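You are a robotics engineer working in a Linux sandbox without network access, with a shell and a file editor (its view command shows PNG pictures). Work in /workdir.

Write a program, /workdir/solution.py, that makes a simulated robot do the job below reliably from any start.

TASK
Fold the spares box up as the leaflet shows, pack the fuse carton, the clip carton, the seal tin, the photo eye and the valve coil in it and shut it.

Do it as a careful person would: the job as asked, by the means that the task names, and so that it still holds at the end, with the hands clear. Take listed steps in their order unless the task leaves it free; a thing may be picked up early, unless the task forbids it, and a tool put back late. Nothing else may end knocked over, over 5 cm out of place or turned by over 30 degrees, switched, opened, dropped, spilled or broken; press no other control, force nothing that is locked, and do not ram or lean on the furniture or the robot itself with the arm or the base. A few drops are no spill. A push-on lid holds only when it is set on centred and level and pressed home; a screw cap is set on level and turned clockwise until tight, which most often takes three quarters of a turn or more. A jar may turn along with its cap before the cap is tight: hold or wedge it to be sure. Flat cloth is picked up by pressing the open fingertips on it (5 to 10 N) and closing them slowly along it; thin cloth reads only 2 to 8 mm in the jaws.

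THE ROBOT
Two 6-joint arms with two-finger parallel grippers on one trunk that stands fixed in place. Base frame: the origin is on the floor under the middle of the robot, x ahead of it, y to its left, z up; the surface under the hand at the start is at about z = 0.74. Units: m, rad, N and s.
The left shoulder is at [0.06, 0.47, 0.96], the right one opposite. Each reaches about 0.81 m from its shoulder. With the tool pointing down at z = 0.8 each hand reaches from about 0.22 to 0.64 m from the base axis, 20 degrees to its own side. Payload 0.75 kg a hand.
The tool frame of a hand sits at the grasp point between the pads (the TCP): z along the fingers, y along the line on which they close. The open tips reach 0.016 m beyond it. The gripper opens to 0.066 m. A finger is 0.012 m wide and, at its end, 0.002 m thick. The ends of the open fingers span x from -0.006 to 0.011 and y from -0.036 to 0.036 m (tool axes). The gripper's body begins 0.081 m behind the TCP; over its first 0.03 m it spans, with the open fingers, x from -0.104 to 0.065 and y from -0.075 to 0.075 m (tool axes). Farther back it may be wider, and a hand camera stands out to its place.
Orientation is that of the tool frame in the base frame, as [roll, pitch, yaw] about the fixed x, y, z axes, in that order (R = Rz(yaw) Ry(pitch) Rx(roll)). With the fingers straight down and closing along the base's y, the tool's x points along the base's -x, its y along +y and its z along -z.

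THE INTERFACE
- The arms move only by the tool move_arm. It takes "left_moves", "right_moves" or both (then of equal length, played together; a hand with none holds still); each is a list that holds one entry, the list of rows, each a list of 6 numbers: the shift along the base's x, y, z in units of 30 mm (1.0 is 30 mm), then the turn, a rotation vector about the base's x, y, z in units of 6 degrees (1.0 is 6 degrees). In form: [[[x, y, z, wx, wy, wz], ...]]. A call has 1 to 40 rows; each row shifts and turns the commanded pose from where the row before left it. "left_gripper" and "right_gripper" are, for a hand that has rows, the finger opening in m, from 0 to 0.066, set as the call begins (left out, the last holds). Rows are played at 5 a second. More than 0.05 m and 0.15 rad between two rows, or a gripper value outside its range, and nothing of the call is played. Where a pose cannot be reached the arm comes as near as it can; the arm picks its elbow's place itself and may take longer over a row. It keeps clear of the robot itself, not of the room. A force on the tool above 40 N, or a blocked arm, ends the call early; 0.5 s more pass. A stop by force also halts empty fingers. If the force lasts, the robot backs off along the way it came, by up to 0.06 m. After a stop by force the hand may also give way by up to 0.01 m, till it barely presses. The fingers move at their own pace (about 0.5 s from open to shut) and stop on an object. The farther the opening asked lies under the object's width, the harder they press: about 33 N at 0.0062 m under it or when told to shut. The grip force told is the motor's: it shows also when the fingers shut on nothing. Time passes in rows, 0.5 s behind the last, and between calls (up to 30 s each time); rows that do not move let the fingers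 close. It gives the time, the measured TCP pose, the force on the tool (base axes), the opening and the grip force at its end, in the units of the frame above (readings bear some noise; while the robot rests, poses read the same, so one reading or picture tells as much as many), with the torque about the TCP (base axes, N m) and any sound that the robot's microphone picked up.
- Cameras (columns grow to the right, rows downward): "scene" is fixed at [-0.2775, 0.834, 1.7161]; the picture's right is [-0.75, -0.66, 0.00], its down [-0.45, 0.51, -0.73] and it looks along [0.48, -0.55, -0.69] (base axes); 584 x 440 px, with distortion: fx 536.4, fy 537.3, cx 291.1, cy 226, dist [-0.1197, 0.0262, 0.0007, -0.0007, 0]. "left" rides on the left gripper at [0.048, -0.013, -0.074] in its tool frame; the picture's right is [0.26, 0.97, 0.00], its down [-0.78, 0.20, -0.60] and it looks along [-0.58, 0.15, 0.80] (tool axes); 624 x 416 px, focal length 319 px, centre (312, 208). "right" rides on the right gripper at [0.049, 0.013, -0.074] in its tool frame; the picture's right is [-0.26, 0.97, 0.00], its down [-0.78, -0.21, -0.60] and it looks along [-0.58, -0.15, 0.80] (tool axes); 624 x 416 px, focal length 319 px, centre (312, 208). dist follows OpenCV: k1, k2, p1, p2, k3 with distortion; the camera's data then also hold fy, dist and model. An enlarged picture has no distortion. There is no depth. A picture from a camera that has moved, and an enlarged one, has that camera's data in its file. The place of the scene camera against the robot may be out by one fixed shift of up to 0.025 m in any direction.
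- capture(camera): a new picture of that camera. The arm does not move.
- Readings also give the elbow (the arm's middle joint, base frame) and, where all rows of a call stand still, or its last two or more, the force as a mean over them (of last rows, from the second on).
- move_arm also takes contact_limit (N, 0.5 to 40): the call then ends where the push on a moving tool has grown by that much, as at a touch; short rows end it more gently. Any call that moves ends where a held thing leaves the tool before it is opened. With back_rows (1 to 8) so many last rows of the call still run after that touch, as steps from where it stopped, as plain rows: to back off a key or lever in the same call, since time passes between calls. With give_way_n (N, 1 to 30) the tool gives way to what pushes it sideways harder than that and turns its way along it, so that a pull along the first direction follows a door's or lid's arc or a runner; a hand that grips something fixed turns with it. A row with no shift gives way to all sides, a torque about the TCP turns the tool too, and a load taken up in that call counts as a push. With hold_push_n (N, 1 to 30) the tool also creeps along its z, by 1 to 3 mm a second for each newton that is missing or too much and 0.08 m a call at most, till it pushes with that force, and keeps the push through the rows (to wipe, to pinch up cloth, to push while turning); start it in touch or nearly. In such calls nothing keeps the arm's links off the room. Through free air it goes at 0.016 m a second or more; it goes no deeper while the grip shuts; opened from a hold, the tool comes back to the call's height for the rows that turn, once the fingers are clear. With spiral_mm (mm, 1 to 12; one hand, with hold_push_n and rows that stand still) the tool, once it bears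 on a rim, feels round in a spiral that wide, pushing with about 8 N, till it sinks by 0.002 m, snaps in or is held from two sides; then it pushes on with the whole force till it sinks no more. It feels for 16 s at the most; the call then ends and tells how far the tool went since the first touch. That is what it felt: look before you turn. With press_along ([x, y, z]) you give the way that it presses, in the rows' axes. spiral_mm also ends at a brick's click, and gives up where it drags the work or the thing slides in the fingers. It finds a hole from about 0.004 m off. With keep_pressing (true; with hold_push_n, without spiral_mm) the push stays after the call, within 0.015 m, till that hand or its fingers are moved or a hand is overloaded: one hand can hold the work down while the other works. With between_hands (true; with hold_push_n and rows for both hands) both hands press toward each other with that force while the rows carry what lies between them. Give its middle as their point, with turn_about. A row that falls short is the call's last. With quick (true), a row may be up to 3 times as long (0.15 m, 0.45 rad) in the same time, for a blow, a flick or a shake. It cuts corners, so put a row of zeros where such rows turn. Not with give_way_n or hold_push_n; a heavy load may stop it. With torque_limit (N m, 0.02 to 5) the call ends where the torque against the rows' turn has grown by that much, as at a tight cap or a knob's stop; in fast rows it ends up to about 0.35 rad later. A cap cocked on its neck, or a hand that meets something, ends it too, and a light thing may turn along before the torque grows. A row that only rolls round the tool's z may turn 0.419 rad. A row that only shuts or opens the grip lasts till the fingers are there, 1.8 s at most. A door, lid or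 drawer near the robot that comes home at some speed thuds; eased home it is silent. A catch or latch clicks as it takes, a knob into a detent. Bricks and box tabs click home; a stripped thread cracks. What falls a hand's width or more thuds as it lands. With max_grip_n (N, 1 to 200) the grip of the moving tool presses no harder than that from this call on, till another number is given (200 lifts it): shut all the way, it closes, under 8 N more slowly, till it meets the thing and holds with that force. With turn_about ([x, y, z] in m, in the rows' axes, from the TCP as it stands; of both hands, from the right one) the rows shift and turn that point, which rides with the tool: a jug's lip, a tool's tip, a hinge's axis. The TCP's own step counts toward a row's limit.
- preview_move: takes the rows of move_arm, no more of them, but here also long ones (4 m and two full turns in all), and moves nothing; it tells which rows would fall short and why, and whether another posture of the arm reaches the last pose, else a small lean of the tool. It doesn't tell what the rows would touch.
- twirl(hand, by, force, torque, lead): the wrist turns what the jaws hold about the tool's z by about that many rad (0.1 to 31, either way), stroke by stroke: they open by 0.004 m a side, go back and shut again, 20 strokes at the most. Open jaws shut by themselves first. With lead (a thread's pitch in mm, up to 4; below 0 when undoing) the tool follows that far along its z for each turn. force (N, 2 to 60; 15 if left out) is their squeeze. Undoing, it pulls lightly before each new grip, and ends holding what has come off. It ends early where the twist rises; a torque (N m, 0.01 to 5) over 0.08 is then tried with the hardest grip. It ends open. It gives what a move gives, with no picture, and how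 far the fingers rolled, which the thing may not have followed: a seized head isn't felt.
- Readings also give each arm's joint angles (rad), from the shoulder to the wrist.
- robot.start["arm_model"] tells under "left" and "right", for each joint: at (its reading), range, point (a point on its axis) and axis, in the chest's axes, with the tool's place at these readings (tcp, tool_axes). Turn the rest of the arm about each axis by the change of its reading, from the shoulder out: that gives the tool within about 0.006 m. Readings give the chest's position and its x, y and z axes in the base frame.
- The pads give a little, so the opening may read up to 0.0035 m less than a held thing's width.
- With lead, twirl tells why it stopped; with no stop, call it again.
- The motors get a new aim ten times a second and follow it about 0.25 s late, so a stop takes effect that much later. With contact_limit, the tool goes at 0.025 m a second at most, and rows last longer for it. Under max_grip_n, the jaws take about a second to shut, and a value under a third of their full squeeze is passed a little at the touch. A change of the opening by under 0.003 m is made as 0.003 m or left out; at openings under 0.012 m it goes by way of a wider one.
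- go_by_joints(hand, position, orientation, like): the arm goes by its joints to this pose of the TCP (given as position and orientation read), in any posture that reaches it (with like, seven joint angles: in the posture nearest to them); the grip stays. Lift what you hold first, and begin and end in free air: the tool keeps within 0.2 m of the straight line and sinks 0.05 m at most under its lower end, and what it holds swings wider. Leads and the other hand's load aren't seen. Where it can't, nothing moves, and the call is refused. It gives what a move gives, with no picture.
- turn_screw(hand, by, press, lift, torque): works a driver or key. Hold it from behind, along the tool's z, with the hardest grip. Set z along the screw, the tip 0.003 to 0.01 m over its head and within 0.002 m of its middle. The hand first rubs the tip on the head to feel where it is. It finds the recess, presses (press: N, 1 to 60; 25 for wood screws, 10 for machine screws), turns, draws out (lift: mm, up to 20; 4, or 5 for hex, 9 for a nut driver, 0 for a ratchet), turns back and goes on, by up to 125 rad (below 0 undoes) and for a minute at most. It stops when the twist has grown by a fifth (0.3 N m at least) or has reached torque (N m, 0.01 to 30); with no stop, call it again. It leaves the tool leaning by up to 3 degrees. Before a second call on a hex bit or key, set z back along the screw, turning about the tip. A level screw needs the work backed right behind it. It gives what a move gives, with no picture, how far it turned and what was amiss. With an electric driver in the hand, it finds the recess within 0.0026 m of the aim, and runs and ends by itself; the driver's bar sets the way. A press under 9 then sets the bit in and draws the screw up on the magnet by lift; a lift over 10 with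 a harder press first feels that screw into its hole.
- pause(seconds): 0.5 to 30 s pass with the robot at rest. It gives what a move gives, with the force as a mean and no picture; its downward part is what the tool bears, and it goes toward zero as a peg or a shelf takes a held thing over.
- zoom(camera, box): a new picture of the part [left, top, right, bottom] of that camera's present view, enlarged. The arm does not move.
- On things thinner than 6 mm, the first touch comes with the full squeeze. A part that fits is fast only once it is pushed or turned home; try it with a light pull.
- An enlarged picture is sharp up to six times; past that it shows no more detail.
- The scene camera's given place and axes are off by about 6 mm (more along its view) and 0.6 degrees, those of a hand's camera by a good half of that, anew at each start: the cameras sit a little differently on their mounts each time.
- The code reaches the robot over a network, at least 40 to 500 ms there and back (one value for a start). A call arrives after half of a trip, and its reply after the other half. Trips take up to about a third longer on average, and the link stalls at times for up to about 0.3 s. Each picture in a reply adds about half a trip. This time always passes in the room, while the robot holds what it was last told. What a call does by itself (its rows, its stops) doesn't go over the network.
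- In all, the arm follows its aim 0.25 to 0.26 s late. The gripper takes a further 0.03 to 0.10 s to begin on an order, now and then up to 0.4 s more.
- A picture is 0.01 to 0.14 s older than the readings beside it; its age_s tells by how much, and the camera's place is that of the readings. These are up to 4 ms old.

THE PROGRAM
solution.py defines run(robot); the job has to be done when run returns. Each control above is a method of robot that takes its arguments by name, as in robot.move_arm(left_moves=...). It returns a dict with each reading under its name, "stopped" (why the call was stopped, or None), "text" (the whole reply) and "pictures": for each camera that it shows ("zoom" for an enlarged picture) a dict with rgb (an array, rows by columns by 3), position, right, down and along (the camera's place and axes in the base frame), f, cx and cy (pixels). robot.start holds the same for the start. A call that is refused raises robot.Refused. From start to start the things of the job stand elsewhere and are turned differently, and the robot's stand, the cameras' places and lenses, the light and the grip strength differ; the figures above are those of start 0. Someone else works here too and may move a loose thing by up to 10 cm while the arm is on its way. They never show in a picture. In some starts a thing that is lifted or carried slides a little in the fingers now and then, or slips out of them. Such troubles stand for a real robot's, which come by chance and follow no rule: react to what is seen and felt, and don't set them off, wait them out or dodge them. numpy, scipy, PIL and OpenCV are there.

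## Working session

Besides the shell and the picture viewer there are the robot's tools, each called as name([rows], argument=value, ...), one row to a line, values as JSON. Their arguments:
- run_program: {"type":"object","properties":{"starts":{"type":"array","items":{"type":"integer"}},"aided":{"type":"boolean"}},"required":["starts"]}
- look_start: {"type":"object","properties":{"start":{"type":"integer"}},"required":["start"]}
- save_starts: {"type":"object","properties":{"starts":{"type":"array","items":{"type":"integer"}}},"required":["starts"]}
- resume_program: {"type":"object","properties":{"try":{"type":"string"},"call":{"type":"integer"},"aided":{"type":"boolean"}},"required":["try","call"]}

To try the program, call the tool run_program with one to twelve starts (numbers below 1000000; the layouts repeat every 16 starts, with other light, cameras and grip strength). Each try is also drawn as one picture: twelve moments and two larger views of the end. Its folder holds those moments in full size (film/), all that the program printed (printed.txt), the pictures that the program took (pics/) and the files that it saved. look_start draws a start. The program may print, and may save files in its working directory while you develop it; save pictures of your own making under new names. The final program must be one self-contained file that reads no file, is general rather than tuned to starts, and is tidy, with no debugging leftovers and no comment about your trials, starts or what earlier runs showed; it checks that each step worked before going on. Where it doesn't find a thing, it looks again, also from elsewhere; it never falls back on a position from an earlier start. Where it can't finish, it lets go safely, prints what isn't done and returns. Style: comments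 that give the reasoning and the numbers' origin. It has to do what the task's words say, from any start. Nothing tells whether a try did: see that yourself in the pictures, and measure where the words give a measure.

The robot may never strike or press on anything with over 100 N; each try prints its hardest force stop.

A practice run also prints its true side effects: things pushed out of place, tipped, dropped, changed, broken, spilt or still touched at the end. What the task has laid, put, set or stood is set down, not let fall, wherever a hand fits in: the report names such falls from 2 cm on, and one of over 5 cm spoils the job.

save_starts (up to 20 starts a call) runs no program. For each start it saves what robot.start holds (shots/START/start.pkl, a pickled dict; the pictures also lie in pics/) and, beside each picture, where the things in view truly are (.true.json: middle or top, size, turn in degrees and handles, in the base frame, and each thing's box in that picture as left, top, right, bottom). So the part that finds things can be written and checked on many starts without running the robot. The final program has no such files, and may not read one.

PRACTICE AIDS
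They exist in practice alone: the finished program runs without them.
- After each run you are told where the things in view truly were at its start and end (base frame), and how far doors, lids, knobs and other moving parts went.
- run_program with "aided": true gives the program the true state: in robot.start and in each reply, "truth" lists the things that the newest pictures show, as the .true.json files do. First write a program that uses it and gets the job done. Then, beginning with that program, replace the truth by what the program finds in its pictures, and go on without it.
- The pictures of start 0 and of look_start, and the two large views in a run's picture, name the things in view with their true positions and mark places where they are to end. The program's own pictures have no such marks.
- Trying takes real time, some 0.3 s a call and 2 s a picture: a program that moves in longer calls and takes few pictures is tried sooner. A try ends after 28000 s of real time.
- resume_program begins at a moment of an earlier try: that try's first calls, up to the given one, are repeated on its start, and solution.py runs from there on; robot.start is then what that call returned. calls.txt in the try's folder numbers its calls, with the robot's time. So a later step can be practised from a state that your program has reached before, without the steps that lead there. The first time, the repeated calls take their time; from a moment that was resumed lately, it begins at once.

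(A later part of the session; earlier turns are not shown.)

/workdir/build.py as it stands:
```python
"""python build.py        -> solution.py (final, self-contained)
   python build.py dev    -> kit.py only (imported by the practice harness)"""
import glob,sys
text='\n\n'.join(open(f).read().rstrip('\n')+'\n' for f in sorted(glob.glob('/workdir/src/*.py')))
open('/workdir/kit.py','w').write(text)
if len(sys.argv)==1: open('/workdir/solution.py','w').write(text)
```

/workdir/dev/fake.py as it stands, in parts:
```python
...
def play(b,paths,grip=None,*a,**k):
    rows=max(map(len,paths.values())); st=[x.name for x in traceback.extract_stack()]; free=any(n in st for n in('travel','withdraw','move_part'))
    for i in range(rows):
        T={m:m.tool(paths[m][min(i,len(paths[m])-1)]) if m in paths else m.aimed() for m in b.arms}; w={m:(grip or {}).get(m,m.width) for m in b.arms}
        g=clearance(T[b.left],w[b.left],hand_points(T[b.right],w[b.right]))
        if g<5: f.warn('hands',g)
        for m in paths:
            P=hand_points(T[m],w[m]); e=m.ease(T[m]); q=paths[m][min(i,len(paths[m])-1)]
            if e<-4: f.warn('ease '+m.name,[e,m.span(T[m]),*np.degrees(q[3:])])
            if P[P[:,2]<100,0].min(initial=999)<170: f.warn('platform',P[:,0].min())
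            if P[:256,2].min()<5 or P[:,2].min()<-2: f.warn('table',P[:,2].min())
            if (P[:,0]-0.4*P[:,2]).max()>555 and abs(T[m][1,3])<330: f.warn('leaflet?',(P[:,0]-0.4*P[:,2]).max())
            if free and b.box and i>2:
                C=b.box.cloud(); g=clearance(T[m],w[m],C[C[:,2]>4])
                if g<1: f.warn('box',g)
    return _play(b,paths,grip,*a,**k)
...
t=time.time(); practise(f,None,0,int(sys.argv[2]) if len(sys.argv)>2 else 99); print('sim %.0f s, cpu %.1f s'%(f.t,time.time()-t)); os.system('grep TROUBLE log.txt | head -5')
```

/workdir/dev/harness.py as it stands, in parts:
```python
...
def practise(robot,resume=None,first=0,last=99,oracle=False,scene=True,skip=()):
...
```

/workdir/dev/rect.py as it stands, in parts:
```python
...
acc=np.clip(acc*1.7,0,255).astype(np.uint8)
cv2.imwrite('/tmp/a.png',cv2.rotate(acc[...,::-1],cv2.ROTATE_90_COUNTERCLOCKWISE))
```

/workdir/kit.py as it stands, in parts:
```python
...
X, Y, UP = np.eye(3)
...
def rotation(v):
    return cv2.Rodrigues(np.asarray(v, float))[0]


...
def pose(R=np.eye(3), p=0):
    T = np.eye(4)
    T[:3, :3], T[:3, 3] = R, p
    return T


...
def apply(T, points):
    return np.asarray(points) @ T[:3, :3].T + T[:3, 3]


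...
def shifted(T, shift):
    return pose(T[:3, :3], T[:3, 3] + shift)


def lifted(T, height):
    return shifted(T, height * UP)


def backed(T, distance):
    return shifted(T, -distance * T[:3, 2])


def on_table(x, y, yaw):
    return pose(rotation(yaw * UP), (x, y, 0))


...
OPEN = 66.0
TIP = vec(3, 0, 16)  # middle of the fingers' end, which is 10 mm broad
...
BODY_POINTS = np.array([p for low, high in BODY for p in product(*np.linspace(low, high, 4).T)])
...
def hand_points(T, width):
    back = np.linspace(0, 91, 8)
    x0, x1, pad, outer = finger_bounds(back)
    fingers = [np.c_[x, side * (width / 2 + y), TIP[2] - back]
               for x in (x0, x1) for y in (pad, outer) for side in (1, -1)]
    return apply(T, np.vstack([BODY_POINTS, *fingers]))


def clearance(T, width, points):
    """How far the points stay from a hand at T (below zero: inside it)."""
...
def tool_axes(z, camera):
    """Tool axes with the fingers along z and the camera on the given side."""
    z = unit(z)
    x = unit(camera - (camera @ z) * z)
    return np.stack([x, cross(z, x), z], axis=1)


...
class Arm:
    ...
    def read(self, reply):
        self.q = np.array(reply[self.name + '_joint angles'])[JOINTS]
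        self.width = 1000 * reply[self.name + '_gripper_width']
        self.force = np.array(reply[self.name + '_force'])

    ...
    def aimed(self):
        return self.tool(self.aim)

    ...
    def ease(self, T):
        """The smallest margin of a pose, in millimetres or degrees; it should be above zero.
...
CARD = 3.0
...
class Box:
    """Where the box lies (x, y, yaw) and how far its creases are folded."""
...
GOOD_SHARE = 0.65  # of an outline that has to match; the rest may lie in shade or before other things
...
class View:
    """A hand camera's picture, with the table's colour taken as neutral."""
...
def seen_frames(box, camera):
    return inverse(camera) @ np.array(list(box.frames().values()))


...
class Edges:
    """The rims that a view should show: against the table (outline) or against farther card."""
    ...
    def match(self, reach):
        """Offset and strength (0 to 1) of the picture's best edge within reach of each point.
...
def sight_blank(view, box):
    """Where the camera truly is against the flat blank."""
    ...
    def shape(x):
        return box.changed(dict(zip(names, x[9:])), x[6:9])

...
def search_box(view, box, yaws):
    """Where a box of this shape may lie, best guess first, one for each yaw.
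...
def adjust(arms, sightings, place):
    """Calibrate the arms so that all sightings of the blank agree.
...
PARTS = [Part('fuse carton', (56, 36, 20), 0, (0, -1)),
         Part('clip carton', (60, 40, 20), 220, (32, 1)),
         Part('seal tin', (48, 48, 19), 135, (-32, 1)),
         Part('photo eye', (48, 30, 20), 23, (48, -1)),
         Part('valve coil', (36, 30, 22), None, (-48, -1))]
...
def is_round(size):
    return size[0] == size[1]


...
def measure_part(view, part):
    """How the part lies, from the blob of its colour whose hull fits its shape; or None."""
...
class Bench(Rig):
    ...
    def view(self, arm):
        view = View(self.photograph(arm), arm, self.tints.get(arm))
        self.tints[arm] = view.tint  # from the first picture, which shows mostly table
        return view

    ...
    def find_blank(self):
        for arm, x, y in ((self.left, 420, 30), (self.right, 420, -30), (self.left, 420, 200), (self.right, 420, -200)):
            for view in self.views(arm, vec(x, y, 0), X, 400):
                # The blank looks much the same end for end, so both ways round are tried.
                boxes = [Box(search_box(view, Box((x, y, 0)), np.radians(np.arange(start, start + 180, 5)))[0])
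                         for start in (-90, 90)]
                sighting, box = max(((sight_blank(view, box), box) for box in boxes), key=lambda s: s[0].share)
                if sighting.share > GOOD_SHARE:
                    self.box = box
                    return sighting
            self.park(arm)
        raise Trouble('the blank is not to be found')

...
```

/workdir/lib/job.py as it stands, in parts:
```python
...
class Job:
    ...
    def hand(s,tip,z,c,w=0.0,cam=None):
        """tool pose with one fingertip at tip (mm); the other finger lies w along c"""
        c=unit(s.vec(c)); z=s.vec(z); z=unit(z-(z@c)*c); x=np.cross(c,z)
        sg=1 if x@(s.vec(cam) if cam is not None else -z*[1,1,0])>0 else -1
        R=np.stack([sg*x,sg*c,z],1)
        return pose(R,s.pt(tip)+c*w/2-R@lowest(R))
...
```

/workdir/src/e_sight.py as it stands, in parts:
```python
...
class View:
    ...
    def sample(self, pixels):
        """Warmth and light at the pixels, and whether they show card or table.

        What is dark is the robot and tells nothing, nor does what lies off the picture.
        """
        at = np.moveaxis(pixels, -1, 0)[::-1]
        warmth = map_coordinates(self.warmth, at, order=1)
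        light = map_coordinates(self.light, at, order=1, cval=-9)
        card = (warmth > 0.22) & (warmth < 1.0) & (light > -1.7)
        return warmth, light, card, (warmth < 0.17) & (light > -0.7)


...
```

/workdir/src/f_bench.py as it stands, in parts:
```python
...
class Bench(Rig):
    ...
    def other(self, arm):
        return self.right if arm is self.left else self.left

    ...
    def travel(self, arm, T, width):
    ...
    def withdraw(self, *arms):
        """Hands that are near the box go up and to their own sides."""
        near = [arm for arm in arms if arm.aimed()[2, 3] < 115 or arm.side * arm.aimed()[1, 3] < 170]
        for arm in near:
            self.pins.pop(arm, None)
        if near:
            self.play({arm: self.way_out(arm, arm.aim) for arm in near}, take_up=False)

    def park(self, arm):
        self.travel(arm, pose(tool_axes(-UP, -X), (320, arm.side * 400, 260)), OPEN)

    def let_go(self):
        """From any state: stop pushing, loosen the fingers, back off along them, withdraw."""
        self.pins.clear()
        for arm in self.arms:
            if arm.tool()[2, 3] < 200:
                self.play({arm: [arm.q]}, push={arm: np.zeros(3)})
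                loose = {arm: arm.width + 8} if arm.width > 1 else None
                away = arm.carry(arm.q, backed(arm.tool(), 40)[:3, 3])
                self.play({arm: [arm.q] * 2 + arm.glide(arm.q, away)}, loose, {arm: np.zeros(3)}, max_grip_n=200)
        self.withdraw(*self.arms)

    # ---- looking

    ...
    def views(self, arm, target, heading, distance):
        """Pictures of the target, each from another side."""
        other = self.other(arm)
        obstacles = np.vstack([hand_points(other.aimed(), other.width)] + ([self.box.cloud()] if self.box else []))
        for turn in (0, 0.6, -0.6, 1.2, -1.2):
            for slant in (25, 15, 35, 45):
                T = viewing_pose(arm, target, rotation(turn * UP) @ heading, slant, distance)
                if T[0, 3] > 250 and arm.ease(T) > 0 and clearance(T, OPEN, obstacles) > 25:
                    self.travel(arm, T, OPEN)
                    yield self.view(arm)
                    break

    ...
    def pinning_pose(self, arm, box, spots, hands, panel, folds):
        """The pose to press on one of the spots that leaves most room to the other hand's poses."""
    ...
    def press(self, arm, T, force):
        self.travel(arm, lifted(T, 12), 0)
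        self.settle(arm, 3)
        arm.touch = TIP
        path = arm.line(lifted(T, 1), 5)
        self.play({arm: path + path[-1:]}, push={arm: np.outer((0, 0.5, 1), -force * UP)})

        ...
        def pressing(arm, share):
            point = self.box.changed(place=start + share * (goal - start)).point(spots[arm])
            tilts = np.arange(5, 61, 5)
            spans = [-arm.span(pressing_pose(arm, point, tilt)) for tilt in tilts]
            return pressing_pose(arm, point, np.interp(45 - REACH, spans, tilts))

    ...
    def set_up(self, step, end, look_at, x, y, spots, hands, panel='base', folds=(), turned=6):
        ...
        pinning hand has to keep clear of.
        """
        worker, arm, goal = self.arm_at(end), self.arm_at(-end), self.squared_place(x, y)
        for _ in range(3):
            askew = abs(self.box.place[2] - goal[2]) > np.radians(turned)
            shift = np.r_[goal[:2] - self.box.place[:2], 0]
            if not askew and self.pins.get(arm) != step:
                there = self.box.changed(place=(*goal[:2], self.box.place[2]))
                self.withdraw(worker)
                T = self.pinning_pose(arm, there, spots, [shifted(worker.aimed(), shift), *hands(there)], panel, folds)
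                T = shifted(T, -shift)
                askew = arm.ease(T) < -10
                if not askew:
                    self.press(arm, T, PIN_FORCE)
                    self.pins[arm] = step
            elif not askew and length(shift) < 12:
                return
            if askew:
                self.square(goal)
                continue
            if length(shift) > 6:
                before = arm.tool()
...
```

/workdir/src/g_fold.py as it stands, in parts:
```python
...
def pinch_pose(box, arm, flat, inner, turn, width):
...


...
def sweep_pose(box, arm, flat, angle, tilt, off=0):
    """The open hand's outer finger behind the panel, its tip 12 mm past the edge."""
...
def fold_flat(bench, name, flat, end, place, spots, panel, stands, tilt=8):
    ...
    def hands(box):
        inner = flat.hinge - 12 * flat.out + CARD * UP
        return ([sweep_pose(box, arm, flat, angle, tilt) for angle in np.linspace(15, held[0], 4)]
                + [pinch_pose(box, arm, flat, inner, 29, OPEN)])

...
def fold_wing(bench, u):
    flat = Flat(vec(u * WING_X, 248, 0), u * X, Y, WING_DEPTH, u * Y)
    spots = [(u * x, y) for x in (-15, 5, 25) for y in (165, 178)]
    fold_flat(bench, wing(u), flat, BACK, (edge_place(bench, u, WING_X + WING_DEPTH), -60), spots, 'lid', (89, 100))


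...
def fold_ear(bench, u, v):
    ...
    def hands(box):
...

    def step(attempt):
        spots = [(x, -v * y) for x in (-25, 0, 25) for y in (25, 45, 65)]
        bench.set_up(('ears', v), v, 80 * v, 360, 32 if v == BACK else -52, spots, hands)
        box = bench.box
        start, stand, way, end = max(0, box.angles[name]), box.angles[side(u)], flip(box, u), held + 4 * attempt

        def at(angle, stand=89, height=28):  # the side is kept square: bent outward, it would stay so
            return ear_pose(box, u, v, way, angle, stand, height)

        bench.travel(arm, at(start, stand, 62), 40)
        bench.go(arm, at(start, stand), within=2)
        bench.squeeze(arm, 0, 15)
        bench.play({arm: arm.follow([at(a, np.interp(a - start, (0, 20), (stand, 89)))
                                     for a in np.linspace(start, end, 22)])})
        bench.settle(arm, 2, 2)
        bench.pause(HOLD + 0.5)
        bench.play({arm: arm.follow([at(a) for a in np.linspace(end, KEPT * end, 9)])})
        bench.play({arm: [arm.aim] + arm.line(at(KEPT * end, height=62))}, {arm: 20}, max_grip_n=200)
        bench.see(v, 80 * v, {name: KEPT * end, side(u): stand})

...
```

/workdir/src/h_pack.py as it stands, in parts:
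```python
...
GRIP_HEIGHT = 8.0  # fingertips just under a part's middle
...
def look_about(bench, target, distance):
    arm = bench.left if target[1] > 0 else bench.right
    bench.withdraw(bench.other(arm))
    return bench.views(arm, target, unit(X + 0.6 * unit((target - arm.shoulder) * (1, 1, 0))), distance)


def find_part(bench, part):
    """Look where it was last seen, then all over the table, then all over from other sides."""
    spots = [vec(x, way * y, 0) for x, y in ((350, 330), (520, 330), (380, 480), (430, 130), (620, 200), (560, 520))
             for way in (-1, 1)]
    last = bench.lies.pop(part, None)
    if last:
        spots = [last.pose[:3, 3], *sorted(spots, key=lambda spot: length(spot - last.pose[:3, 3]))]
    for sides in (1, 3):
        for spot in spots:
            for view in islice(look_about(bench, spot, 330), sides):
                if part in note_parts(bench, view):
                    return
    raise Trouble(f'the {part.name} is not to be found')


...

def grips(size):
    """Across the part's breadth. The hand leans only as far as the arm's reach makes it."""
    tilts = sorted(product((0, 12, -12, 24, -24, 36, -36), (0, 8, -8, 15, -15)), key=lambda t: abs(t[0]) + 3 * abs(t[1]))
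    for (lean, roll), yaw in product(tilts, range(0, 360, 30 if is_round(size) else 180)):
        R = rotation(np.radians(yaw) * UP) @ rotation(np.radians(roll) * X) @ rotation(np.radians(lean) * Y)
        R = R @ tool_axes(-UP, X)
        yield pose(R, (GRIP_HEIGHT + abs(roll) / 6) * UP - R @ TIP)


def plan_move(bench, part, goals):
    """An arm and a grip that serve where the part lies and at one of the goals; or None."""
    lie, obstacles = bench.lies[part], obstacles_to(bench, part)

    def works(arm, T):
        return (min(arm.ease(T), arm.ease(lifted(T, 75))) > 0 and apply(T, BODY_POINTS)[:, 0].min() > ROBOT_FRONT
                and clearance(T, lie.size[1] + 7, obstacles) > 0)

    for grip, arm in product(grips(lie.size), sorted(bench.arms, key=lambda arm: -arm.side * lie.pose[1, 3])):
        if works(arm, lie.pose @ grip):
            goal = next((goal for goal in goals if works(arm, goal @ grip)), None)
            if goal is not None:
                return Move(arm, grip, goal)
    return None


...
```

View /workdir/shots/3/pics/000_scene.png

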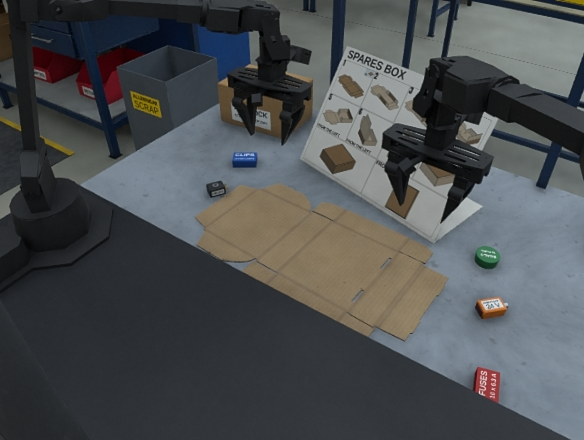

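```bash
cd /workdir; python - <<'E'
s=open('/workdir/src/f_bench.py').read()
s=s.replace("""                self.withdraw(worker)
                T = self.pinning_pose(arm, there, spots, [shifted(worker.aimed(), shift), *hands(there)], panel, folds)
                T = shifted(T, -shift)
                askew = arm.ease(T) < -10
                if not askew:
""","""                T = shifted(self.pinning_pose(arm, there, spots, hands(there), panel, folds), -shift)
                askew = arm.ease(T) < -10
                if not askew:
                    self.make_room(worker, [lifted(T, 120), T, shifted(T, shift)])
""")
s=s.replace('''    def let_go(self):''','''    def make_room(self, arm, poses):
        """Get the arm off the box and out of the way of these poses of the other hand."""
        self.withdraw(arm)
        if min(clearance(T, OPEN, hand_points(arm.aimed(), OPEN)) for T in poses) < 25:
            self.park(arm)

    def let_go(self):''')
s=s.replace("for slant in (25, 15, 35, 45):","for slant in (25, 15, 5, 35, 45):").replace("T[0, 3] > 250 and arm.ease(T)","T[0, 3] > 215 and arm.ease(T)")
s=s.replace("""        self.withdraw(*self.arms)
        for arm in spots:
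            self.press(arm, pressing(arm, 0), 10)""","""        for arm in self.arms:
            self.park(arm)
        for arm in spots:
            self.press(arm, pressing(arm, 0), 10)""")
open('/workdir/src/f_bench.py','w').write(s)
s=open('/workdir/src/g_fold.py').read()
s=s.replace("spots = [(x, -v * y) for x in (-25, 0, 25) for y in (25, 45, 65)]","spots = [(x, -v * y) for x in (-25, 0, 25) for y in (45, 65, 95)]")
s=s.replace("spots = [(u * x, y) for x in (-15, 5, 25) for y in (165, 178)]","spots = [(u * x, y) for x in (-15, 5, 25) for y in (150, 165, 178)]")
s=s.replace("""        inner = flat.hinge - 12 * flat.out + CARD * UP
        return ([sweep_pose(box, arm, flat, angle, tilt) for angle in np.linspace(15, held[0], 4)]
                + [pinch_pose(box, arm, flat, inner, 29, OPEN)])""","""        inner = flat.hinge - 12 * flat.out + CARD * UP
        return ([sweep_pose(box, arm, flat, angle, tilt) for angle in np.linspace(15, held[0], 5)]
                + [pinch_pose(box, arm, flat, inner + height * UP, 29, OPEN) for height in (0, 10)])""")
open('/workdir/src/g_fold.py','w').write(s)
s=open('/workdir/src/h_pack.py').read()
s=s.replace("""((350, 330), (520, 330), (380, 480), (430, 130), (620, 200), (560, 520))""","""((360, 350), (520, 300), (270, 300), (320, 490), (560, 480), (620, 150), (380, 100))""")
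s=s.replace('''def grips(size):
    """Across the part's breadth. The hand leans only as far as the arm's reach makes it."""
    tilts = sorted(product((0, 12, -12, 24, -24, 36, -36), (0, 8, -8, 15, -15)), key=lambda t: abs(t[0]) + 3 * abs(t[1]))
    for (lean, roll), yaw in product(tilts, range(0, 360, 30 if is_round(size) else 180)):
        R = rotation(np.radians(yaw) * UP) @ rotation(np.radians(roll) * X) @ rotation(np.radians(lean) * Y)
        R = R @ tool_axes(-UP, X)
        yield pose(R, (GRIP_HEIGHT + abs(roll) / 6) * UP - R @ TIP)
''','''def grips(lie):
    """Grips across the part's breadth: upright ones first, and those that stay off the far things."""
    ranked = []
    for lean, roll, yaw in product(range(-36, 37, 12), (0, 8, -8, 15, -15), range(0, 360, 30 if is_round(lie.size) else 180)):
        R = rotation(np.radians(yaw) * UP) @ rotation(np.radians(roll) * X) @ rotation(np.radians(lean) * Y)
        R = R @ tool_axes(-UP, X)
        grip = pose(R, (GRIP_HEIGHT + abs(roll) / 6) * UP - R @ TIP)
        beyond = max(0, apply(lie.pose @ grip, BODY_POINTS)[:, 0].max() - 600)  # the leaflet stands there
        ranked.append((abs(lean) + 3 * abs(roll) + beyond / 3, grip))
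    return [grip for _, grip in sorted(ranked, key=lambda entry: entry[0])]
''').replace("product(grips(lie.size), sorted","product(grips(lie), sorted")
s=s.replace("""    bench.withdraw(bench.other(arm))
    bench.travel(arm, backed(T, 65), OPEN)""","""    bench.make_room(bench.other(arm), [backed(T, 65), lifted(move.goal @ move.grip, 70)])
    bench.travel(arm, backed(T, 65), OPEN)""")
open('/workdir/src/h_pack.py','w').write(s)
E
python build.py dev; (for s in 0 1 2 3 4 5 6 7; do echo S$s; python dev/fake.py $s; done > /tmp/f0.txt 2>&1 &  for s in 8 10 11 12 13 14 15; do echo S$s; python dev/fake.py $s; done > /tmp/f1.txt 2>&1; wait); cat /tmp/f0.txt /tmp/f1.txt | grep -v "leaflet\|^sim" | cut -c1-130 | sed 's/calls.*total/total/'
```

```text
S0
  !! 217 turn in the near back ear fold_ear hands 3.2
  !! 404 crease the far wing fold_flat>pinch hands -1.1
  !! 414 crease the far wing fold_flat>sweep hands 4.5
CRASH 12 set the box square e, spots, hands(there), panel, folds), -shift)
                ~~~~~~~~~~~~~~~~~^^^^^^^^^^^^^^^^^^^^^^^^^^^^^^^^^^^^^^^^^^^^^^^
  File "/workdir/dev/fake.py", line 60, in pp
    T=_pp(b,arm,box,spots,hands,panel,folds); C=np.vstack([hand_points(h,OPEN) for h in hands])
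                                                ~~~~~~~~~^^^^^^^^^^^^^^^^^^^^^^^^^^^^^^^^^^^^^^
    return _nx.concatenate(arrs, 0, dtype=dtype, casting=casting)
           ~~~~~~~~~~~~~~~^^^^^^^^^^^^^^^^^^^^^^^^^^^^^^^^^^^^^^^
ValueError: need at least one array to concatenate

total 458
S1
  !! 254 turn in the near back ear fold_ear hands 3.1
  !! 441 crease the far wing fold_flat>pinch hands -1.4
  !! 451 crease the far wing fold_flat>sweep hands 4.4
CRASH 12 set the box square e, spots, hands(there), panel, folds), -shift)
                ~~~~~~~~~~~~~~~~~^^^^^^^^^^^^^^^^^^^^^^^^^^^^^^^^^^^^^^^^^^^^^^^
  File "/workdir/dev/fake.py", line 60, in pp
    T=_pp(b,arm,box,spots,hands,panel,folds); C=np.vstack([hand_points(h,OPEN) for h in hands])
                                                ~~~~~~~~~^^^^^^^^^^^^^^^^^^^^^^^^^^^^^^^^^^^^^^
    return _nx.concatenate(arrs, 0, dtype=dtype, casting=casting)
           ~~~~~~~~~~~~~~~^^^^^^^^^^^^^^^^^^^^^^^^^^^^^^^^^^^^^^^
ValueError: need at least one array to concatenate

total 495
S2
  !! 428 crease the far wing fold_flat>pinch hands -2.1
CRASH 12 set the box square e, spots, hands(there), panel, folds), -shift)
                ~~~~~~~~~~~~~~~~~^^^^^^^^^^^^^^^^^^^^^^^^^^^^^^^^^^^^^^^^^^^^^^^
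  File "/workdir/dev/fake.py", line 60, in pp
    T=_pp(b,arm,box,spots,hands,panel,folds); C=np.vstack([hand_points(h,OPEN) for h in hands])
                                                ~~~~~~~~~^^^^^^^^^^^^^^^^^^^^^^^^^^^^^^^^^^^^^^
    return _nx.concatenate(arrs, 0, dtype=dtype, casting=casting)
           ~~~~~~~~~~~~~~~^^^^^^^^^^^^^^^^^^^^^^^^^^^^^^^^^^^^^^^
ValueError: need at least one array to concatenate

total 481
S3
  !! 209 fold up the near side fold_flat>pinch hands 4.2
  !! 237 turn in the near back ear fold_ear hands 3.1
  !! 287 raise and lock the front wall press>travel ease left [ -4.  378.1  71.5  21.8 173. ]
  !! 424 crease the far wing fold_flat>pinch hands -2.2
  !! 434 crease the far wing fold_flat>sweep hands 4.9
CRASH 12 set the box square e, spots, hands(there), panel, folds), -shift)
                ~~~~~~~~~~~~~~~~~^^^^^^^^^^^^^^^^^^^^^^^^^^^^^^^^^^^^^^^^^^^^^^^
  File "/workdir/dev/fake.py", line 60, in pp
    T=_pp(b,arm,box,spots,hands,panel,folds); C=np.vstack([hand_points(h,OPEN) for h in hands])
                                                ~~~~~~~~~^^^^^^^^^^^^^^^^^^^^^^^^^^^^^^^^^^^^^^
    return _nx.concatenate(arrs, 0, dtype=dtype, casting=casting)
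           ~~~~~~~~~~~~~~~^^^^^^^^^^^^^^^^^^^^^^^^^^^^^^^^^^^^^^^
ValueError: need at least one array to concatenate

total 478
S4
  !! 238 fold up the near side fold_flat>pinch hands 1.3
  !! 265 turn in the near back ear fold_ear hands 4.7
CRASH 12 set the box square e, spots, hands(there), panel, folds), -shift)
                ~~~~~~~~~~~~~~~~~^^^^^^^^^^^^^^^^^^^^^^^^^^^^^^^^^^^^^^^^^^^^^^^
  File "/workdir/dev/fake.py", line 60, in pp
    T=_pp(b,arm,box,spots,hands,panel,folds); C=np.vstack([hand_points(h,OPEN) for h in hands])
                                                ~~~~~~~~~^^^^^^^^^^^^^^^^^^^^^^^^^^^^^^^^^^^^^^
    return _nx.concatenate(arrs, 0, dtype=dtype, casting=casting)
           ~~~~~~~~~~~~~~~^^^^^^^^^^^^^^^^^^^^^^^^^^^^^^^^^^^^^^^
ValueError: need at least one array to concatenate

total 504
S5
  !! 254 turn in the near back ear fold_ear hands 3.2
  !! 441 crease the far wing fold_flat>pinch hands -1.3
  !! 451 crease the far wing fold_flat>sweep hands 4.4
CRASH 12 set the box square e, spots, hands(there), panel, folds), -shift)
                ~~~~~~~~~~~~~~~~~^^^^^^^^^^^^^^^^^^^^^^^^^^^^^^^^^^^^^^^^^^^^^^^
  File "/workdir/dev/fake.py", line 60, in pp
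    T=_pp(b,arm,box,spots,hands,panel,folds); C=np.vstack([hand_points(h,OPEN) for h in hands])
                                                ~~~~~~~~~^^^^^^^^^^^^^^^^^^^^^^^^^^^^^^^^^^^^^^
    return _nx.concatenate(arrs, 0, dtype=dtype, casting=casting)
           ~~~~~~~~~~~~~~~^^^^^^^^^^^^^^^^^^^^^^^^^^^^^^^^^^^^^^^
ValueError: need at least one array to concatenate

total 495
S6
  !! 258 turn in the near front ear fold_ear hands 3.7
  !! 277 raise and lock the front wall press>travel ease left [ -4.1 377.   71.3  21.9 173.2]
  !! 425 crease the far wing fold_flat>pinch hands -1.3
  !! 435 crease the far wing fold_flat>sweep hands 4.3
CRASH 12 set the box square e, spots, hands(there), panel, folds), -shift)
                ~~~~~~~~~~~~~~~~~^^^^^^^^^^^^^^^^^^^^^^^^^^^^^^^^^^^^^^^^^^^^^^^
  File "/workdir/dev/fake.py", line 60, in pp
    T=_pp(b,arm,box,spots,hands,panel,folds); C=np.vstack([hand_points(h,OPEN) for h in hands])
                                                ~~~~~~~~~^^^^^^^^^^^^^^^^^^^^^^^^^^^^^^^^^^^^^^
    return _nx.concatenate(arrs, 0, dtype=dtype, casting=casting)
           ~~~~~~~~~~~~~~~^^^^^^^^^^^^^^^^^^^^^^^^^^^^^^^^^^^^^^^
ValueError: need at least one array to concatenate

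total 479
S7
  !! 221 turn in the near back ear fold_ear hands 3.1
  !! 385 crease the far wing press>travel ease right [  -4.7  589.7  -14.    55.4 -120.3]
  !! 388 crease the far wing set_up>press ease right [  -4.7  589.7  -14.    55.1 -120.3]
  !! 389 crease the far wing set_up>drag ease right [  -4.9  589.9  -14.2   54.5 -120.1]
  !! 408 crease the far wing fold_flat>pinch hands -1.4
  !! 418 crease the far wing fold_flat>sweep hands 4.4
CRASH 12 set the box square e, spots, hands(there), panel, folds), -shift)
                ~~~~~~~~~~~~~~~~~^^^^^^^^^^^^^^^^^^^^^^^^^^^^^^^^^^^^^^^^^^^^^^^
  File "/workdir/dev/fake.py", line 60, in pp
    T=_pp(b,arm,box,spots,hands,panel,folds); C=np.vstack([hand_points(h,OPEN) for h in hands])
                                                ~~~~~~~~~^^^^^^^^^^^^^^^^^^^^^^^^^^^^^^^^^^^^^^
    return _nx.concatenate(arrs, 0, dtype=dtype, casting=casting)
           ~~~~~~~~~~~~~~~^^^^^^^^^^^^^^^^^^^^^^^^^^^^^^^^^^^^^^^
ValueError: need at least one array to concatenate

total 462
S8
  !! 219 turn in the near back ear fold_ear hands 3.2
  !! 406 crease the far wing fold_flat>pinch hands -1.2
  !! 416 crease the far wing fold_flat>sweep hands 4.4
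CRASH 12 set the box square e, spots, hands(there), panel, folds), -shift)
                ~~~~~~~~~~~~~~~~~^^^^^^^^^^^^^^^^^^^^^^^^^^^^^^^^^^^^^^^^^^^^^^^
  File "/workdir/dev/fake.py", line 60, in pp
    T=_pp(b,arm,box,spots,hands,panel,folds); C=np.vstack([hand_points(h,OPEN) for h in hands])
                                                ~~~~~~~~~^^^^^^^^^^^^^^^^^^^^^^^^^^^^^^^^^^^^^^
    return _nx.concatenate(arrs, 0, dtype=dtype, casting=casting)
           ~~~~~~~~~~~~~~~^^^^^^^^^^^^^^^^^^^^^^^^^^^^^^^^^^^^^^^
ValueError: need at least one array to concatenate

total 460
S10
  !! 234 turn in the near back ear fold_ear hands 3.1
  !! 398 crease the far wing press>travel ease right [  -4.5  589.5  -14.    55.4 -120.3]
  !! 401 crease the far wing set_up>press ease right [  -4.5  589.5  -14.1   55.  -120.2]
  !! 402 crease the far wing set_up>drag ease right [  -4.7  589.7  -14.2   54.4 -120.1]
  !! 421 crease the far wing fold_flat>pinch hands -1.2
  !! 431 crease the far wing fold_flat>sweep hands 4.5
CRASH 12 set the box square e, spots, hands(there), panel, folds), -shift)
                ~~~~~~~~~~~~~~~~~^^^^^^^^^^^^^^^^^^^^^^^^^^^^^^^^^^^^^^^^^^^^^^^
  File "/workdir/dev/fake.py", line 60, in pp
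    T=_pp(b,arm,box,spots,hands,panel,folds); C=np.vstack([hand_points(h,OPEN) for h in hands])
                                                ~~~~~~~~~^^^^^^^^^^^^^^^^^^^^^^^^^^^^^^^^^^^^^^
    return _nx.concatenate(arrs, 0, dtype=dtype, casting=casting)
           ~~~~~~~~~~~~~~~^^^^^^^^^^^^^^^^^^^^^^^^^^^^^^^^^^^^^^^
ValueError: need at least one array to concatenate

total 475
S11
  !! 201 turn in the near back ear fold_ear hands 3.2
  !! 388 crease the far wing fold_flat>pinch hands -1.3
  !! 398 crease the far wing fold_flat>sweep hands 4.4
CRASH 12 set the box square e, spots, hands(there), panel, folds), -shift)
                ~~~~~~~~~~~~~~~~~^^^^^^^^^^^^^^^^^^^^^^^^^^^^^^^^^^^^^^^^^^^^^^^
  File "/workdir/dev/fake.py", line 60, in pp
    T=_pp(b,arm,box,spots,hands,panel,folds); C=np.vstack([hand_points(h,OPEN) for h in hands])
                                                ~~~~~~~~~^^^^^^^^^^^^^^^^^^^^^^^^^^^^^^^^^^^^^^
    return _nx.concatenate(arrs, 0, dtype=dtype, casting=casting)
           ~~~~~~~~~~~~~~~^^^^^^^^^^^^^^^^^^^^^^^^^^^^^^^^^^^^^^^
ValueError: need at least one array to concatenate

total 442
S12
  !! 238 turn in the near back ear fold_ear hands 3.1
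  !! 425 crease the far wing fold_flat>pinch hands -1.1
  !! 435 crease the far wing fold_flat>sweep hands 4.4
CRASH 12 set the box square e, spots, hands(there), panel, folds), -shift)
                ~~~~~~~~~~~~~~~~~^^^^^^^^^^^^^^^^^^^^^^^^^^^^^^^^^^^^^^^^^^^^^^^
  File "/workdir/dev/fake.py", line 60, in pp
    T=_pp(b,arm,box,spots,hands,panel,folds); C=np.vstack([hand_points(h,OPEN) for h in hands])
                                                ~~~~~~~~~^^^^^^^^^^^^^^^^^^^^^^^^^^^^^^^^^^^^^^
    return _nx.concatenate(arrs, 0, dtype=dtype, casting=casting)
           ~~~~~~~~~~~~~~~^^^^^^^^^^^^^^^^^^^^^^^^^^^^^^^^^^^^^^^
ValueError: need at least one array to concatenate

total 479
S13
  !! 212 turn in the near back ear fold_ear hands 3.1
  !! 376 crease the far wing press>travel ease right [  -4.6  589.6  -14.    55.5 -120.3]
  !! 379 crease the far wing set_up>press ease right [  -4.7  589.7  -14.1   55.1 -120.2]
  !! 380 crease the far wing set_up>drag ease right [  -4.9  589.9  -14.2   54.5 -120.1]
  !! 399 crease the far wing fold_flat>pinch hands -1.3
  !! 409 crease the far wing fold_flat>sweep hands 4.3
CRASH 12 set the box square e, spots, hands(there), panel, folds), -shift)
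                ~~~~~~~~~~~~~~~~~^^^^^^^^^^^^^^^^^^^^^^^^^^^^^^^^^^^^^^^^^^^^^^^
  File "/workdir/dev/fake.py", line 60, in pp
    T=_pp(b,arm,box,spots,hands,panel,folds); C=np.vstack([hand_points(h,OPEN) for h in hands])
                                                ~~~~~~~~~^^^^^^^^^^^^^^^^^^^^^^^^^^^^^^^^^^^^^^
    return _nx.concatenate(arrs, 0, dtype=dtype, casting=casting)
           ~~~~~~~~~~~~~~~^^^^^^^^^^^^^^^^^^^^^^^^^^^^^^^^^^^^^^^
ValueError: need at least one array to concatenate

total 453
S14
  !! 206 turn in the near back ear fold_ear hands 3.1
  !! 393 crease the far wing fold_flat>pinch hands -1.1
  !! 403 crease the far wing fold_flat>sweep hands 4.4
CRASH 12 set the box square e, spots, hands(there), panel, folds), -shift)
                ~~~~~~~~~~~~~~~~~^^^^^^^^^^^^^^^^^^^^^^^^^^^^^^^^^^^^^^^^^^^^^^^
  File "/workdir/dev/fake.py", line 60, in pp
    T=_pp(b,arm,box,spots,hands,panel,folds); C=np.vstack([hand_points(h,OPEN) for h in hands])
                                                ~~~~~~~~~^^^^^^^^^^^^^^^^^^^^^^^^^^^^^^^^^^^^^^
    return _nx.concatenate(arrs, 0, dtype=dtype, casting=casting)
           ~~~~~~~~~~~~~~~^^^^^^^^^^^^^^^^^^^^^^^^^^^^^^^^^^^^^^^
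ValueError: need at least one array to concatenate

total 447
S15
  !! 188 fold up the near side fold_flat>pinch hands 4.4
  !! 216 turn in the near back ear fold_ear hands 3.1
  !! 403 crease the far wing fold_flat>pinch hands -2.1
  !! 413 crease the far wing fold_flat>sweep hands 4.4
CRASH 12 set the box square e, spots, hands(there), panel, folds), -shift)
                ~~~~~~~~~~~~~~~~~^^^^^^^^^^^^^^^^^^^^^^^^^^^^^^^^^^^^^^^^^^^^^^^
  File "/workdir/dev/fake.py", line 60, in pp
    T=_pp(b,arm,box,spots,hands,panel,folds); C=np.vstack([hand_points(h,OPEN) for h in hands])
                                                ~~~~~~~~~^^^^^^^^^^^^^^^^^^^^^^^^^^^^^^^^^^^^^^
    return _nx.concatenate(arrs, 0, dtype=dtype, casting=casting)
           ~~~~~~~~~~~~~~~^^^^^^^^^^^^^^^^^^^^^^^^^^^^^^^^^^^^^^^
ValueError: need at least one array to concatenate

total 457
```

```bash
cd /workdir; sed -i 's/for y in (150, 165, 178)\]/for y in (165, 178)]/; s/vec(u \* WING_X, 248, 0)/vec(u * WING_X, 253, 0)/' src/g_fold.py
sed -i "s/C=np.vstack(\[hand_points(h,OPEN) for h in hands\])/C=np.vstack([np.zeros((0,3))]+[hand_points(h,OPEN) for h in hands])/; s/if g<5: f.warn('hands',g)/if g<0: f.warn('hands',g)/" dev/fake.py
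python build.py dev; python dev/fake.py 4 | grep -v leaflet
cat > solution.py <<'E'
import sys; sys.path.insert(0,'/workdir')
from dev.harness import *
def run(robot):
    practise(robot,oracle=True)
E
```

```text
calls 0:60 1:109 2:47 3:37 4:20 5:11 6:20 7:11 8:74 9:40 10:37 11:37 12:11 13:23 14:23 15:23 16:22 17:24 18:37 total 666
sim 1259 s, cpu 10.5 s
```

run_program(starts=[2], aided=true)

```text
start 2: the program ran to its end; ended at 46 s after 20 calls; force stops 0; side effects: none; picture: runs/059_start2/film.png
truly, at the start (base frame, m): spares box middle [0.397, -0.009, 0.741], turned 2.0 degrees; fuse carton middle [0.383, -0.287, 0.75], turned -97.0 degrees; spares box inside top [0.397, -0.008, 0.743], turned 2.0 degrees; clip carton middle [0.562, 0.375, 0.75], turned 79.0 degrees; seal tin middle [0.538, -0.311, 0.749], turned -177.0 degrees; photo eye middle [0.584, -0.224, 0.75], turned 178.0 degrees; valve coil middle [0.451, 0.382, 0.751], turned 46.0 degrees; spares box left front ear middle [0.279, -0.122, 0.741], turned to -0.0 degrees (shut 90.0, open 0.0); spares box wall top middle [0.403, -0.147, 0.741], turned to -0.0 degrees (shut 90.0, open 0.0); spares box front wall middle [0.402, -0.117, 0.741], turned to -0.0 degrees (shut 90.0, open 0.0); spares box inner wall middle [0.404, -0.177, 0.741], turned to -0.0 degrees (shut 90.0, open 0.0); spares box left back ear middle [0.27, 0.093, 0.741], turned to 0.0 degrees (shut 90.0, open 0.0); spares box left side middle [0.274, -0.014, 0.741], turned to 0.0 degrees (shut 90.0, open 0.0); spares box back wall middle [0.393, 0.099, 0.741], turned to -0.0 degrees (shut 90.0, open 0.0); spares box left lid wing middle [0.276, 0.2, 0.741], turned to 0.0 degrees (shut 90.0,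 open 0.0); spares box lid middle [0.388, 0.202, 0.741], turned to 0.0 degrees (shut 90.0, open 0.0)
truly, at the end (base frame, m): spares box middle [0.397, -0.009, 0.741], turned 2.0 degrees; fuse carton middle [0.383, -0.287, 0.75], turned -97.0 degrees; spares box inside top [0.397, -0.008, 0.743], turned 2.0 degrees; clip carton middle [0.562, 0.375, 0.75], turned 79.0 degrees; seal tin middle [0.538, -0.311, 0.749], turned -177.0 degrees; photo eye middle [0.584, -0.224, 0.75], turned 178.0 degrees; valve coil middle [0.451, 0.382, 0.751], turned 46.0 degrees; spares box lid flap middle [0.384, 0.3, 0.741], turned to 0.0 degrees (shut 90.0, open 0.0); spares box left lid wing middle [0.276, 0.2, 0.741], turned to 0.0 degrees (shut 90.0, open 0.0); spares box lid middle [0.388, 0.202, 0.741], turned to 0.0 degrees (shut 90.0, open 0.0); spares box inner wall middle [0.404, -0.177, 0.741], turned to -0.0 degrees (shut 90.0, open 0.0); spares box wall top middle [0.403, -0.147, 0.741], turned to -0.0 degrees (shut 90.0, open 0.0); spares box right lid wing middle [0.5, 0.21, 0.741], turned to 0.0 degrees (shut 90.0, open 0.0); spares box left front ear middle [0.279, -0.122, 0.741], turned to -0.0 degrees (shut 90.0, open 0.0); spares box front wall middle [0.402, -0.117, 0.741], turned to -0.0 degrees (shut 90.0, open 0.0); spares box back wall middle [0.393, 0.099, 0.741], turned to -0.0 degrees (shut 90.0, open 0.0)
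truly, parts that move: spares box left front ear turns from 90 (shut) to 0 (open) degrees: -0 at the start, -0 to -0 on the way, -0 at the end; spares box wall top turns from 90 (shut) to 0 (open) degrees: -0 at the start, -0 to -0 on the way, -0 at the end; spares box front wall turns from 90 (shut) to 0 (open) degrees: -0 at the start, -0 to -0 on the way, -0 at the end; spares box inner wall turns from 90 (shut) to 0 (open) degrees: -0 at the start, -0 to -0 on the way, -0 at the end; spares box left back ear turns from 90 (shut) to 0 (open) degrees: 0 at the start, 0 to 0 on the way, 0 at the end; spares box left side turns from 90 (shut) to 0 (open) degrees: 0 at the start, 0 to 0 on the way, 0 at the end; spares box back wall turns from 90 (shut) to 0 (open) degrees: -0 at the start, -0 to -0 on the way, -0 at the end; spares box left lid wing turns from 90 (shut) to 0 (open) degrees: 0 at the start, 0 to 0 on the way, 0 at the end
CRASH 0 find the blank Traceback (most recent call last):
  File "/workdir/dev/harness.py", line 109, in practise
    try: step(b,*args)
         ~~~~^^^^^^^^^
  File "/workdir/kit.py", line 1101, in calibrate
    sightings += [sighting] * (sighting.share > GOOD_SHARE)
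                 ~~~~~~~~~~~^~~~~~~~~~~~~~~~~~~~~~~~~~~~~~~
TypeError: can't multiply sequence by non-int of type 'numpy.bool'

calls  total 12
```

```bash
cd /workdir; python - <<'E'
s=open('/workdir/src/f_bench.py').read()
s=s.replace("""                    sightings += [sighting] * (sighting.share > GOOD_SHARE)
                    place, misfits = adjust(self.arms, sightings, guess)
""","""                    if sighting.share > GOOD_SHARE:
                        sightings.append(sighting)
                    place, misfits = adjust(self.arms, sightings, guess)
""")
open('/workdir/src/f_bench.py','w').write(s)
E
python build.py dev; cat runs/059_start2/log.txt | cut -c1-200; ls runs/059_start2 runs/059_start2/data
cat > dev/look.py <<'E'
"""offline helpers for saved views"""
import sys,glob,pickle,types; sys.path.insert(0,'/workdir')
import numpy as np, kit
from kit import *
np.set_printoptions(linewidth=220,suppress=True,legacy='1.25')
def load(f): return pickle.load(open(f,'rb'))
def view_of(d):
    r=d['raw']; arm=types.SimpleNamespace(q=r['q'],name=r['arm'],camera=lambda:r['camera']); v=View(r['picture'],arm,r['tint']); v.pic=r['picture']['rgb']; return v
def draw(v,frames=None,S=1,label=''):
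    im=cv2.resize((255*(v.pic/255.)**0.85).astype(np.uint8),None,fx=S,fy=S,interpolation=cv2.INTER_CUBIC)
    if frames is not None:
        e=Edges(v,frames); off,st,known=e.match(3); a=st/(1+(off/2.5)**4)
        for p,o,g,k in zip(e.pixels,e.outline,a,known):
            c=(255,255,0) if not k else ((0,255,0) if o else (0,255,255)) if g>0.4 else ((255,0,0) if o else (255,0,255))
            cv2.circle(im,tuple(np.rint((p+.5)*S-.5).astype(int).tolist()),1,c,-1)
    cv2.putText(im,label,(4,im.shape[0]-8),0,0.55,(255,255,255),2); return im
def sheet(ims,cols,scale=1,fn='/tmp/a.png'):
    h=max(i.shape[0] for i in ims);w=max(i.shape[1] for i in ims); W=np.zeros((h*-(-len(ims)//cols),w*cols,3),np.uint8)
    for k,i in enumerate(ims): W[k//cols*h:k//cols*h+i.shape[0],k%cols*w:k%cols*w+i.shape[1]]=i
    cv2.imwrite(fn,cv2.resize(W,None,fx=scale,fy=scale,interpolation=cv2.INTER_AREA)[...,::-1])
E
python - <<'E'
import sys; sys.path.insert(0,'/workdir')
from dev.look import *
import time
ims=[]
for f in sorted(glob.glob('runs/059_start2/data/*view.pkl')):
    d=load(f); v=view_of(d); t=time.time()
    b=Box(search_box(v,Box((420,30,0)),np.radians(np.arange(-90,90,5)))[0]); t1=time.time(); s=sight_blank(v,b); t2=time.time()
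    L={p.name:measure_part(v,p) for p in PARTS}
    print(f[-12:],v.tint.round(2),b.place.round(2),'%.2f'%s.share,{k:l.pose[:2,3].round().tolist() for k,l in L.items() if l},'t %.1f %.1f %.1f'%(t1-t,t2-t1,time.time()-t2))
    ims.append(draw(v,seen_frames(b,on_table(*b.place)@s.camera)))
sheet(ims,2)
E
```

```text
===== 0 find the blank
1 3s park:1024>travel:1013 | r [315,-368,247,315,-434,247] e3.8 w66/0 F[4,2,1]  
4 7s park:1024>travel:1013 | l [315,435,246,315,369,247] e3.6 w66/0 F[5,-1,2]  
7 11s views:1058>travel:1013 | l [300,66,264,299,0,270] e8.3 w66/0 F[-4,7,-4]  
  BLANK 9 share 0.83 [376.    -8.     0.09]
  BLANK 9 share 0.47 [368.   132.     3.32]
10 18s calibrate:1099 | l [41,94,124,69,146,152] e2.9 w66/0 F[1,0,3] B=(397,-9,741,2,0)  
  BLANK 12 share 0.92 [376.    -8.     0.09]
13 20s let_go:1037 | l [41,94,124,69,146,152] e0.0 w66/0 F[0,0,2]   
14 22s let_go:1040 | l [26,80,159,56,133,185] e2.0 w66/0 F[5,-8,0]   
15 23s let_go:1041>withdraw:1021 | l [34,164,161,59,217,190] e2.6 w66/0 F[5,-6,-1]   
16 32s park:1024>travel:1013 | l [-6,431,244,-29,369,242] e13.9 w66/0 F[5,-2,1]   
17 34s park:1024>travel:1013 | l [-21,445,249,-26,380,249] e5.4 w66/0 F[4,0,1]   
18 35s park:1024>travel:1013 | r [-90,-352,242,-96,-418,243] e1.7 w66/0 F[-4,-1,-2]   
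19 46s  pause   
runs/059_start2:
calls.txt
data
film
film.png
log.txt
pics
printed.txt
solution.py

runs/059_start2/data:
003_view.pkl
006_view.pkl
009_view.pkl
012_view.pkl
003_view.pkl [0.95 1.01 1.04] [ 500.   -104.      1.13] 0.04 {'seal tin': [559.0, -319.0]} t 0.1 0.0 0.1
006_view.pkl [1. 1. 1.] [500.   148.     1.31] 0.11 {} t 0.1 0.0 0.0
009_view.pkl [1. 1. 1.] [376.    -8.     0.09] 0.83 {} t 0.1 0.0 0.0
012_view.pkl [1. 1. 1.] [396.    -4.     0.09] 0.93 {} t 0.1 0.0 0.0
```

View /tmp/a.png

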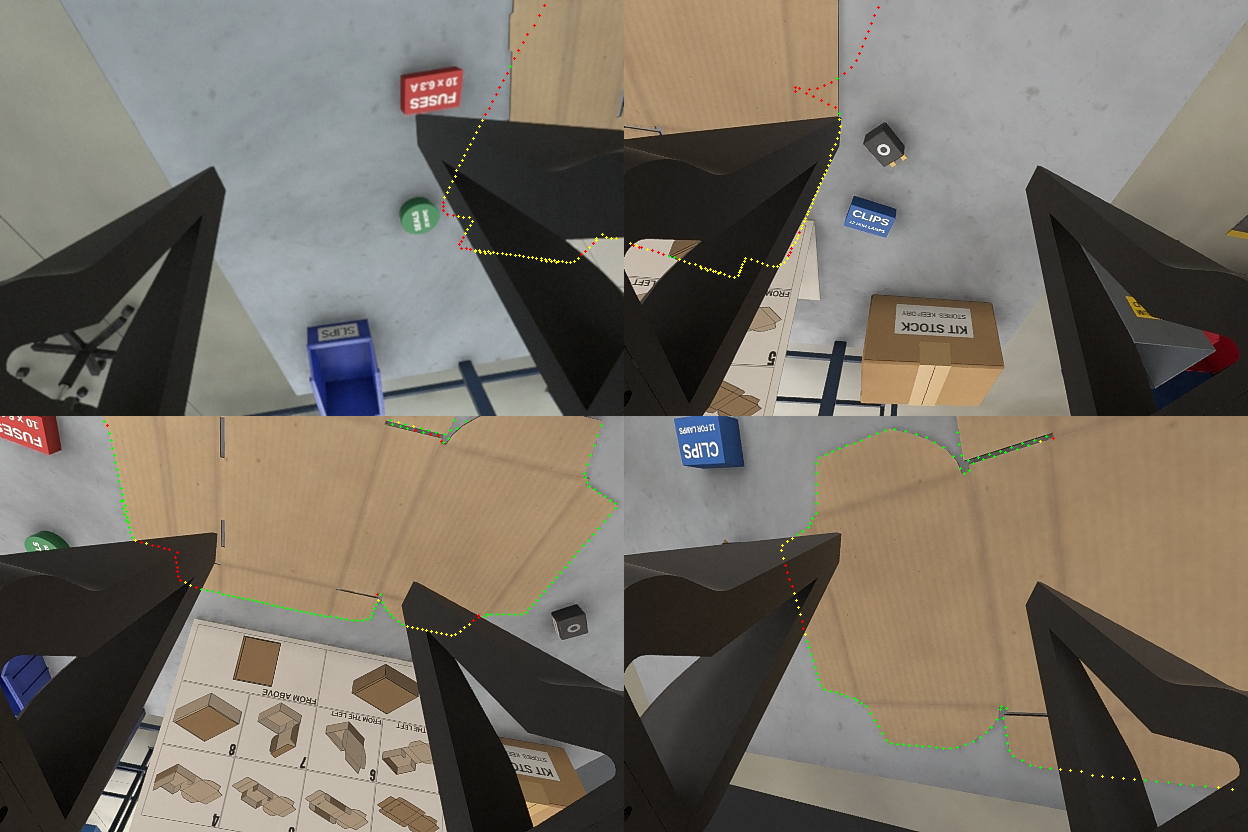

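```bash
cd /workdir; python - <<'E'
s=open('/workdir/src/e_sight.py').read()
s=s.replace("""        card = (warmth > 0.22) & (warmth < 1.0) & (light > -1.7)
""","""        # Light thrown back by the card warms the black fingers a little, and shaded card far more.
        card = (warmth > 0.22 - 0.17 * np.minimum(light, 0)) & (warmth < 1.0) & (light > -1.7)
""")
open('/workdir/src/e_sight.py','w').write(s)
E
python build.py dev
```

```text
(no output)
```

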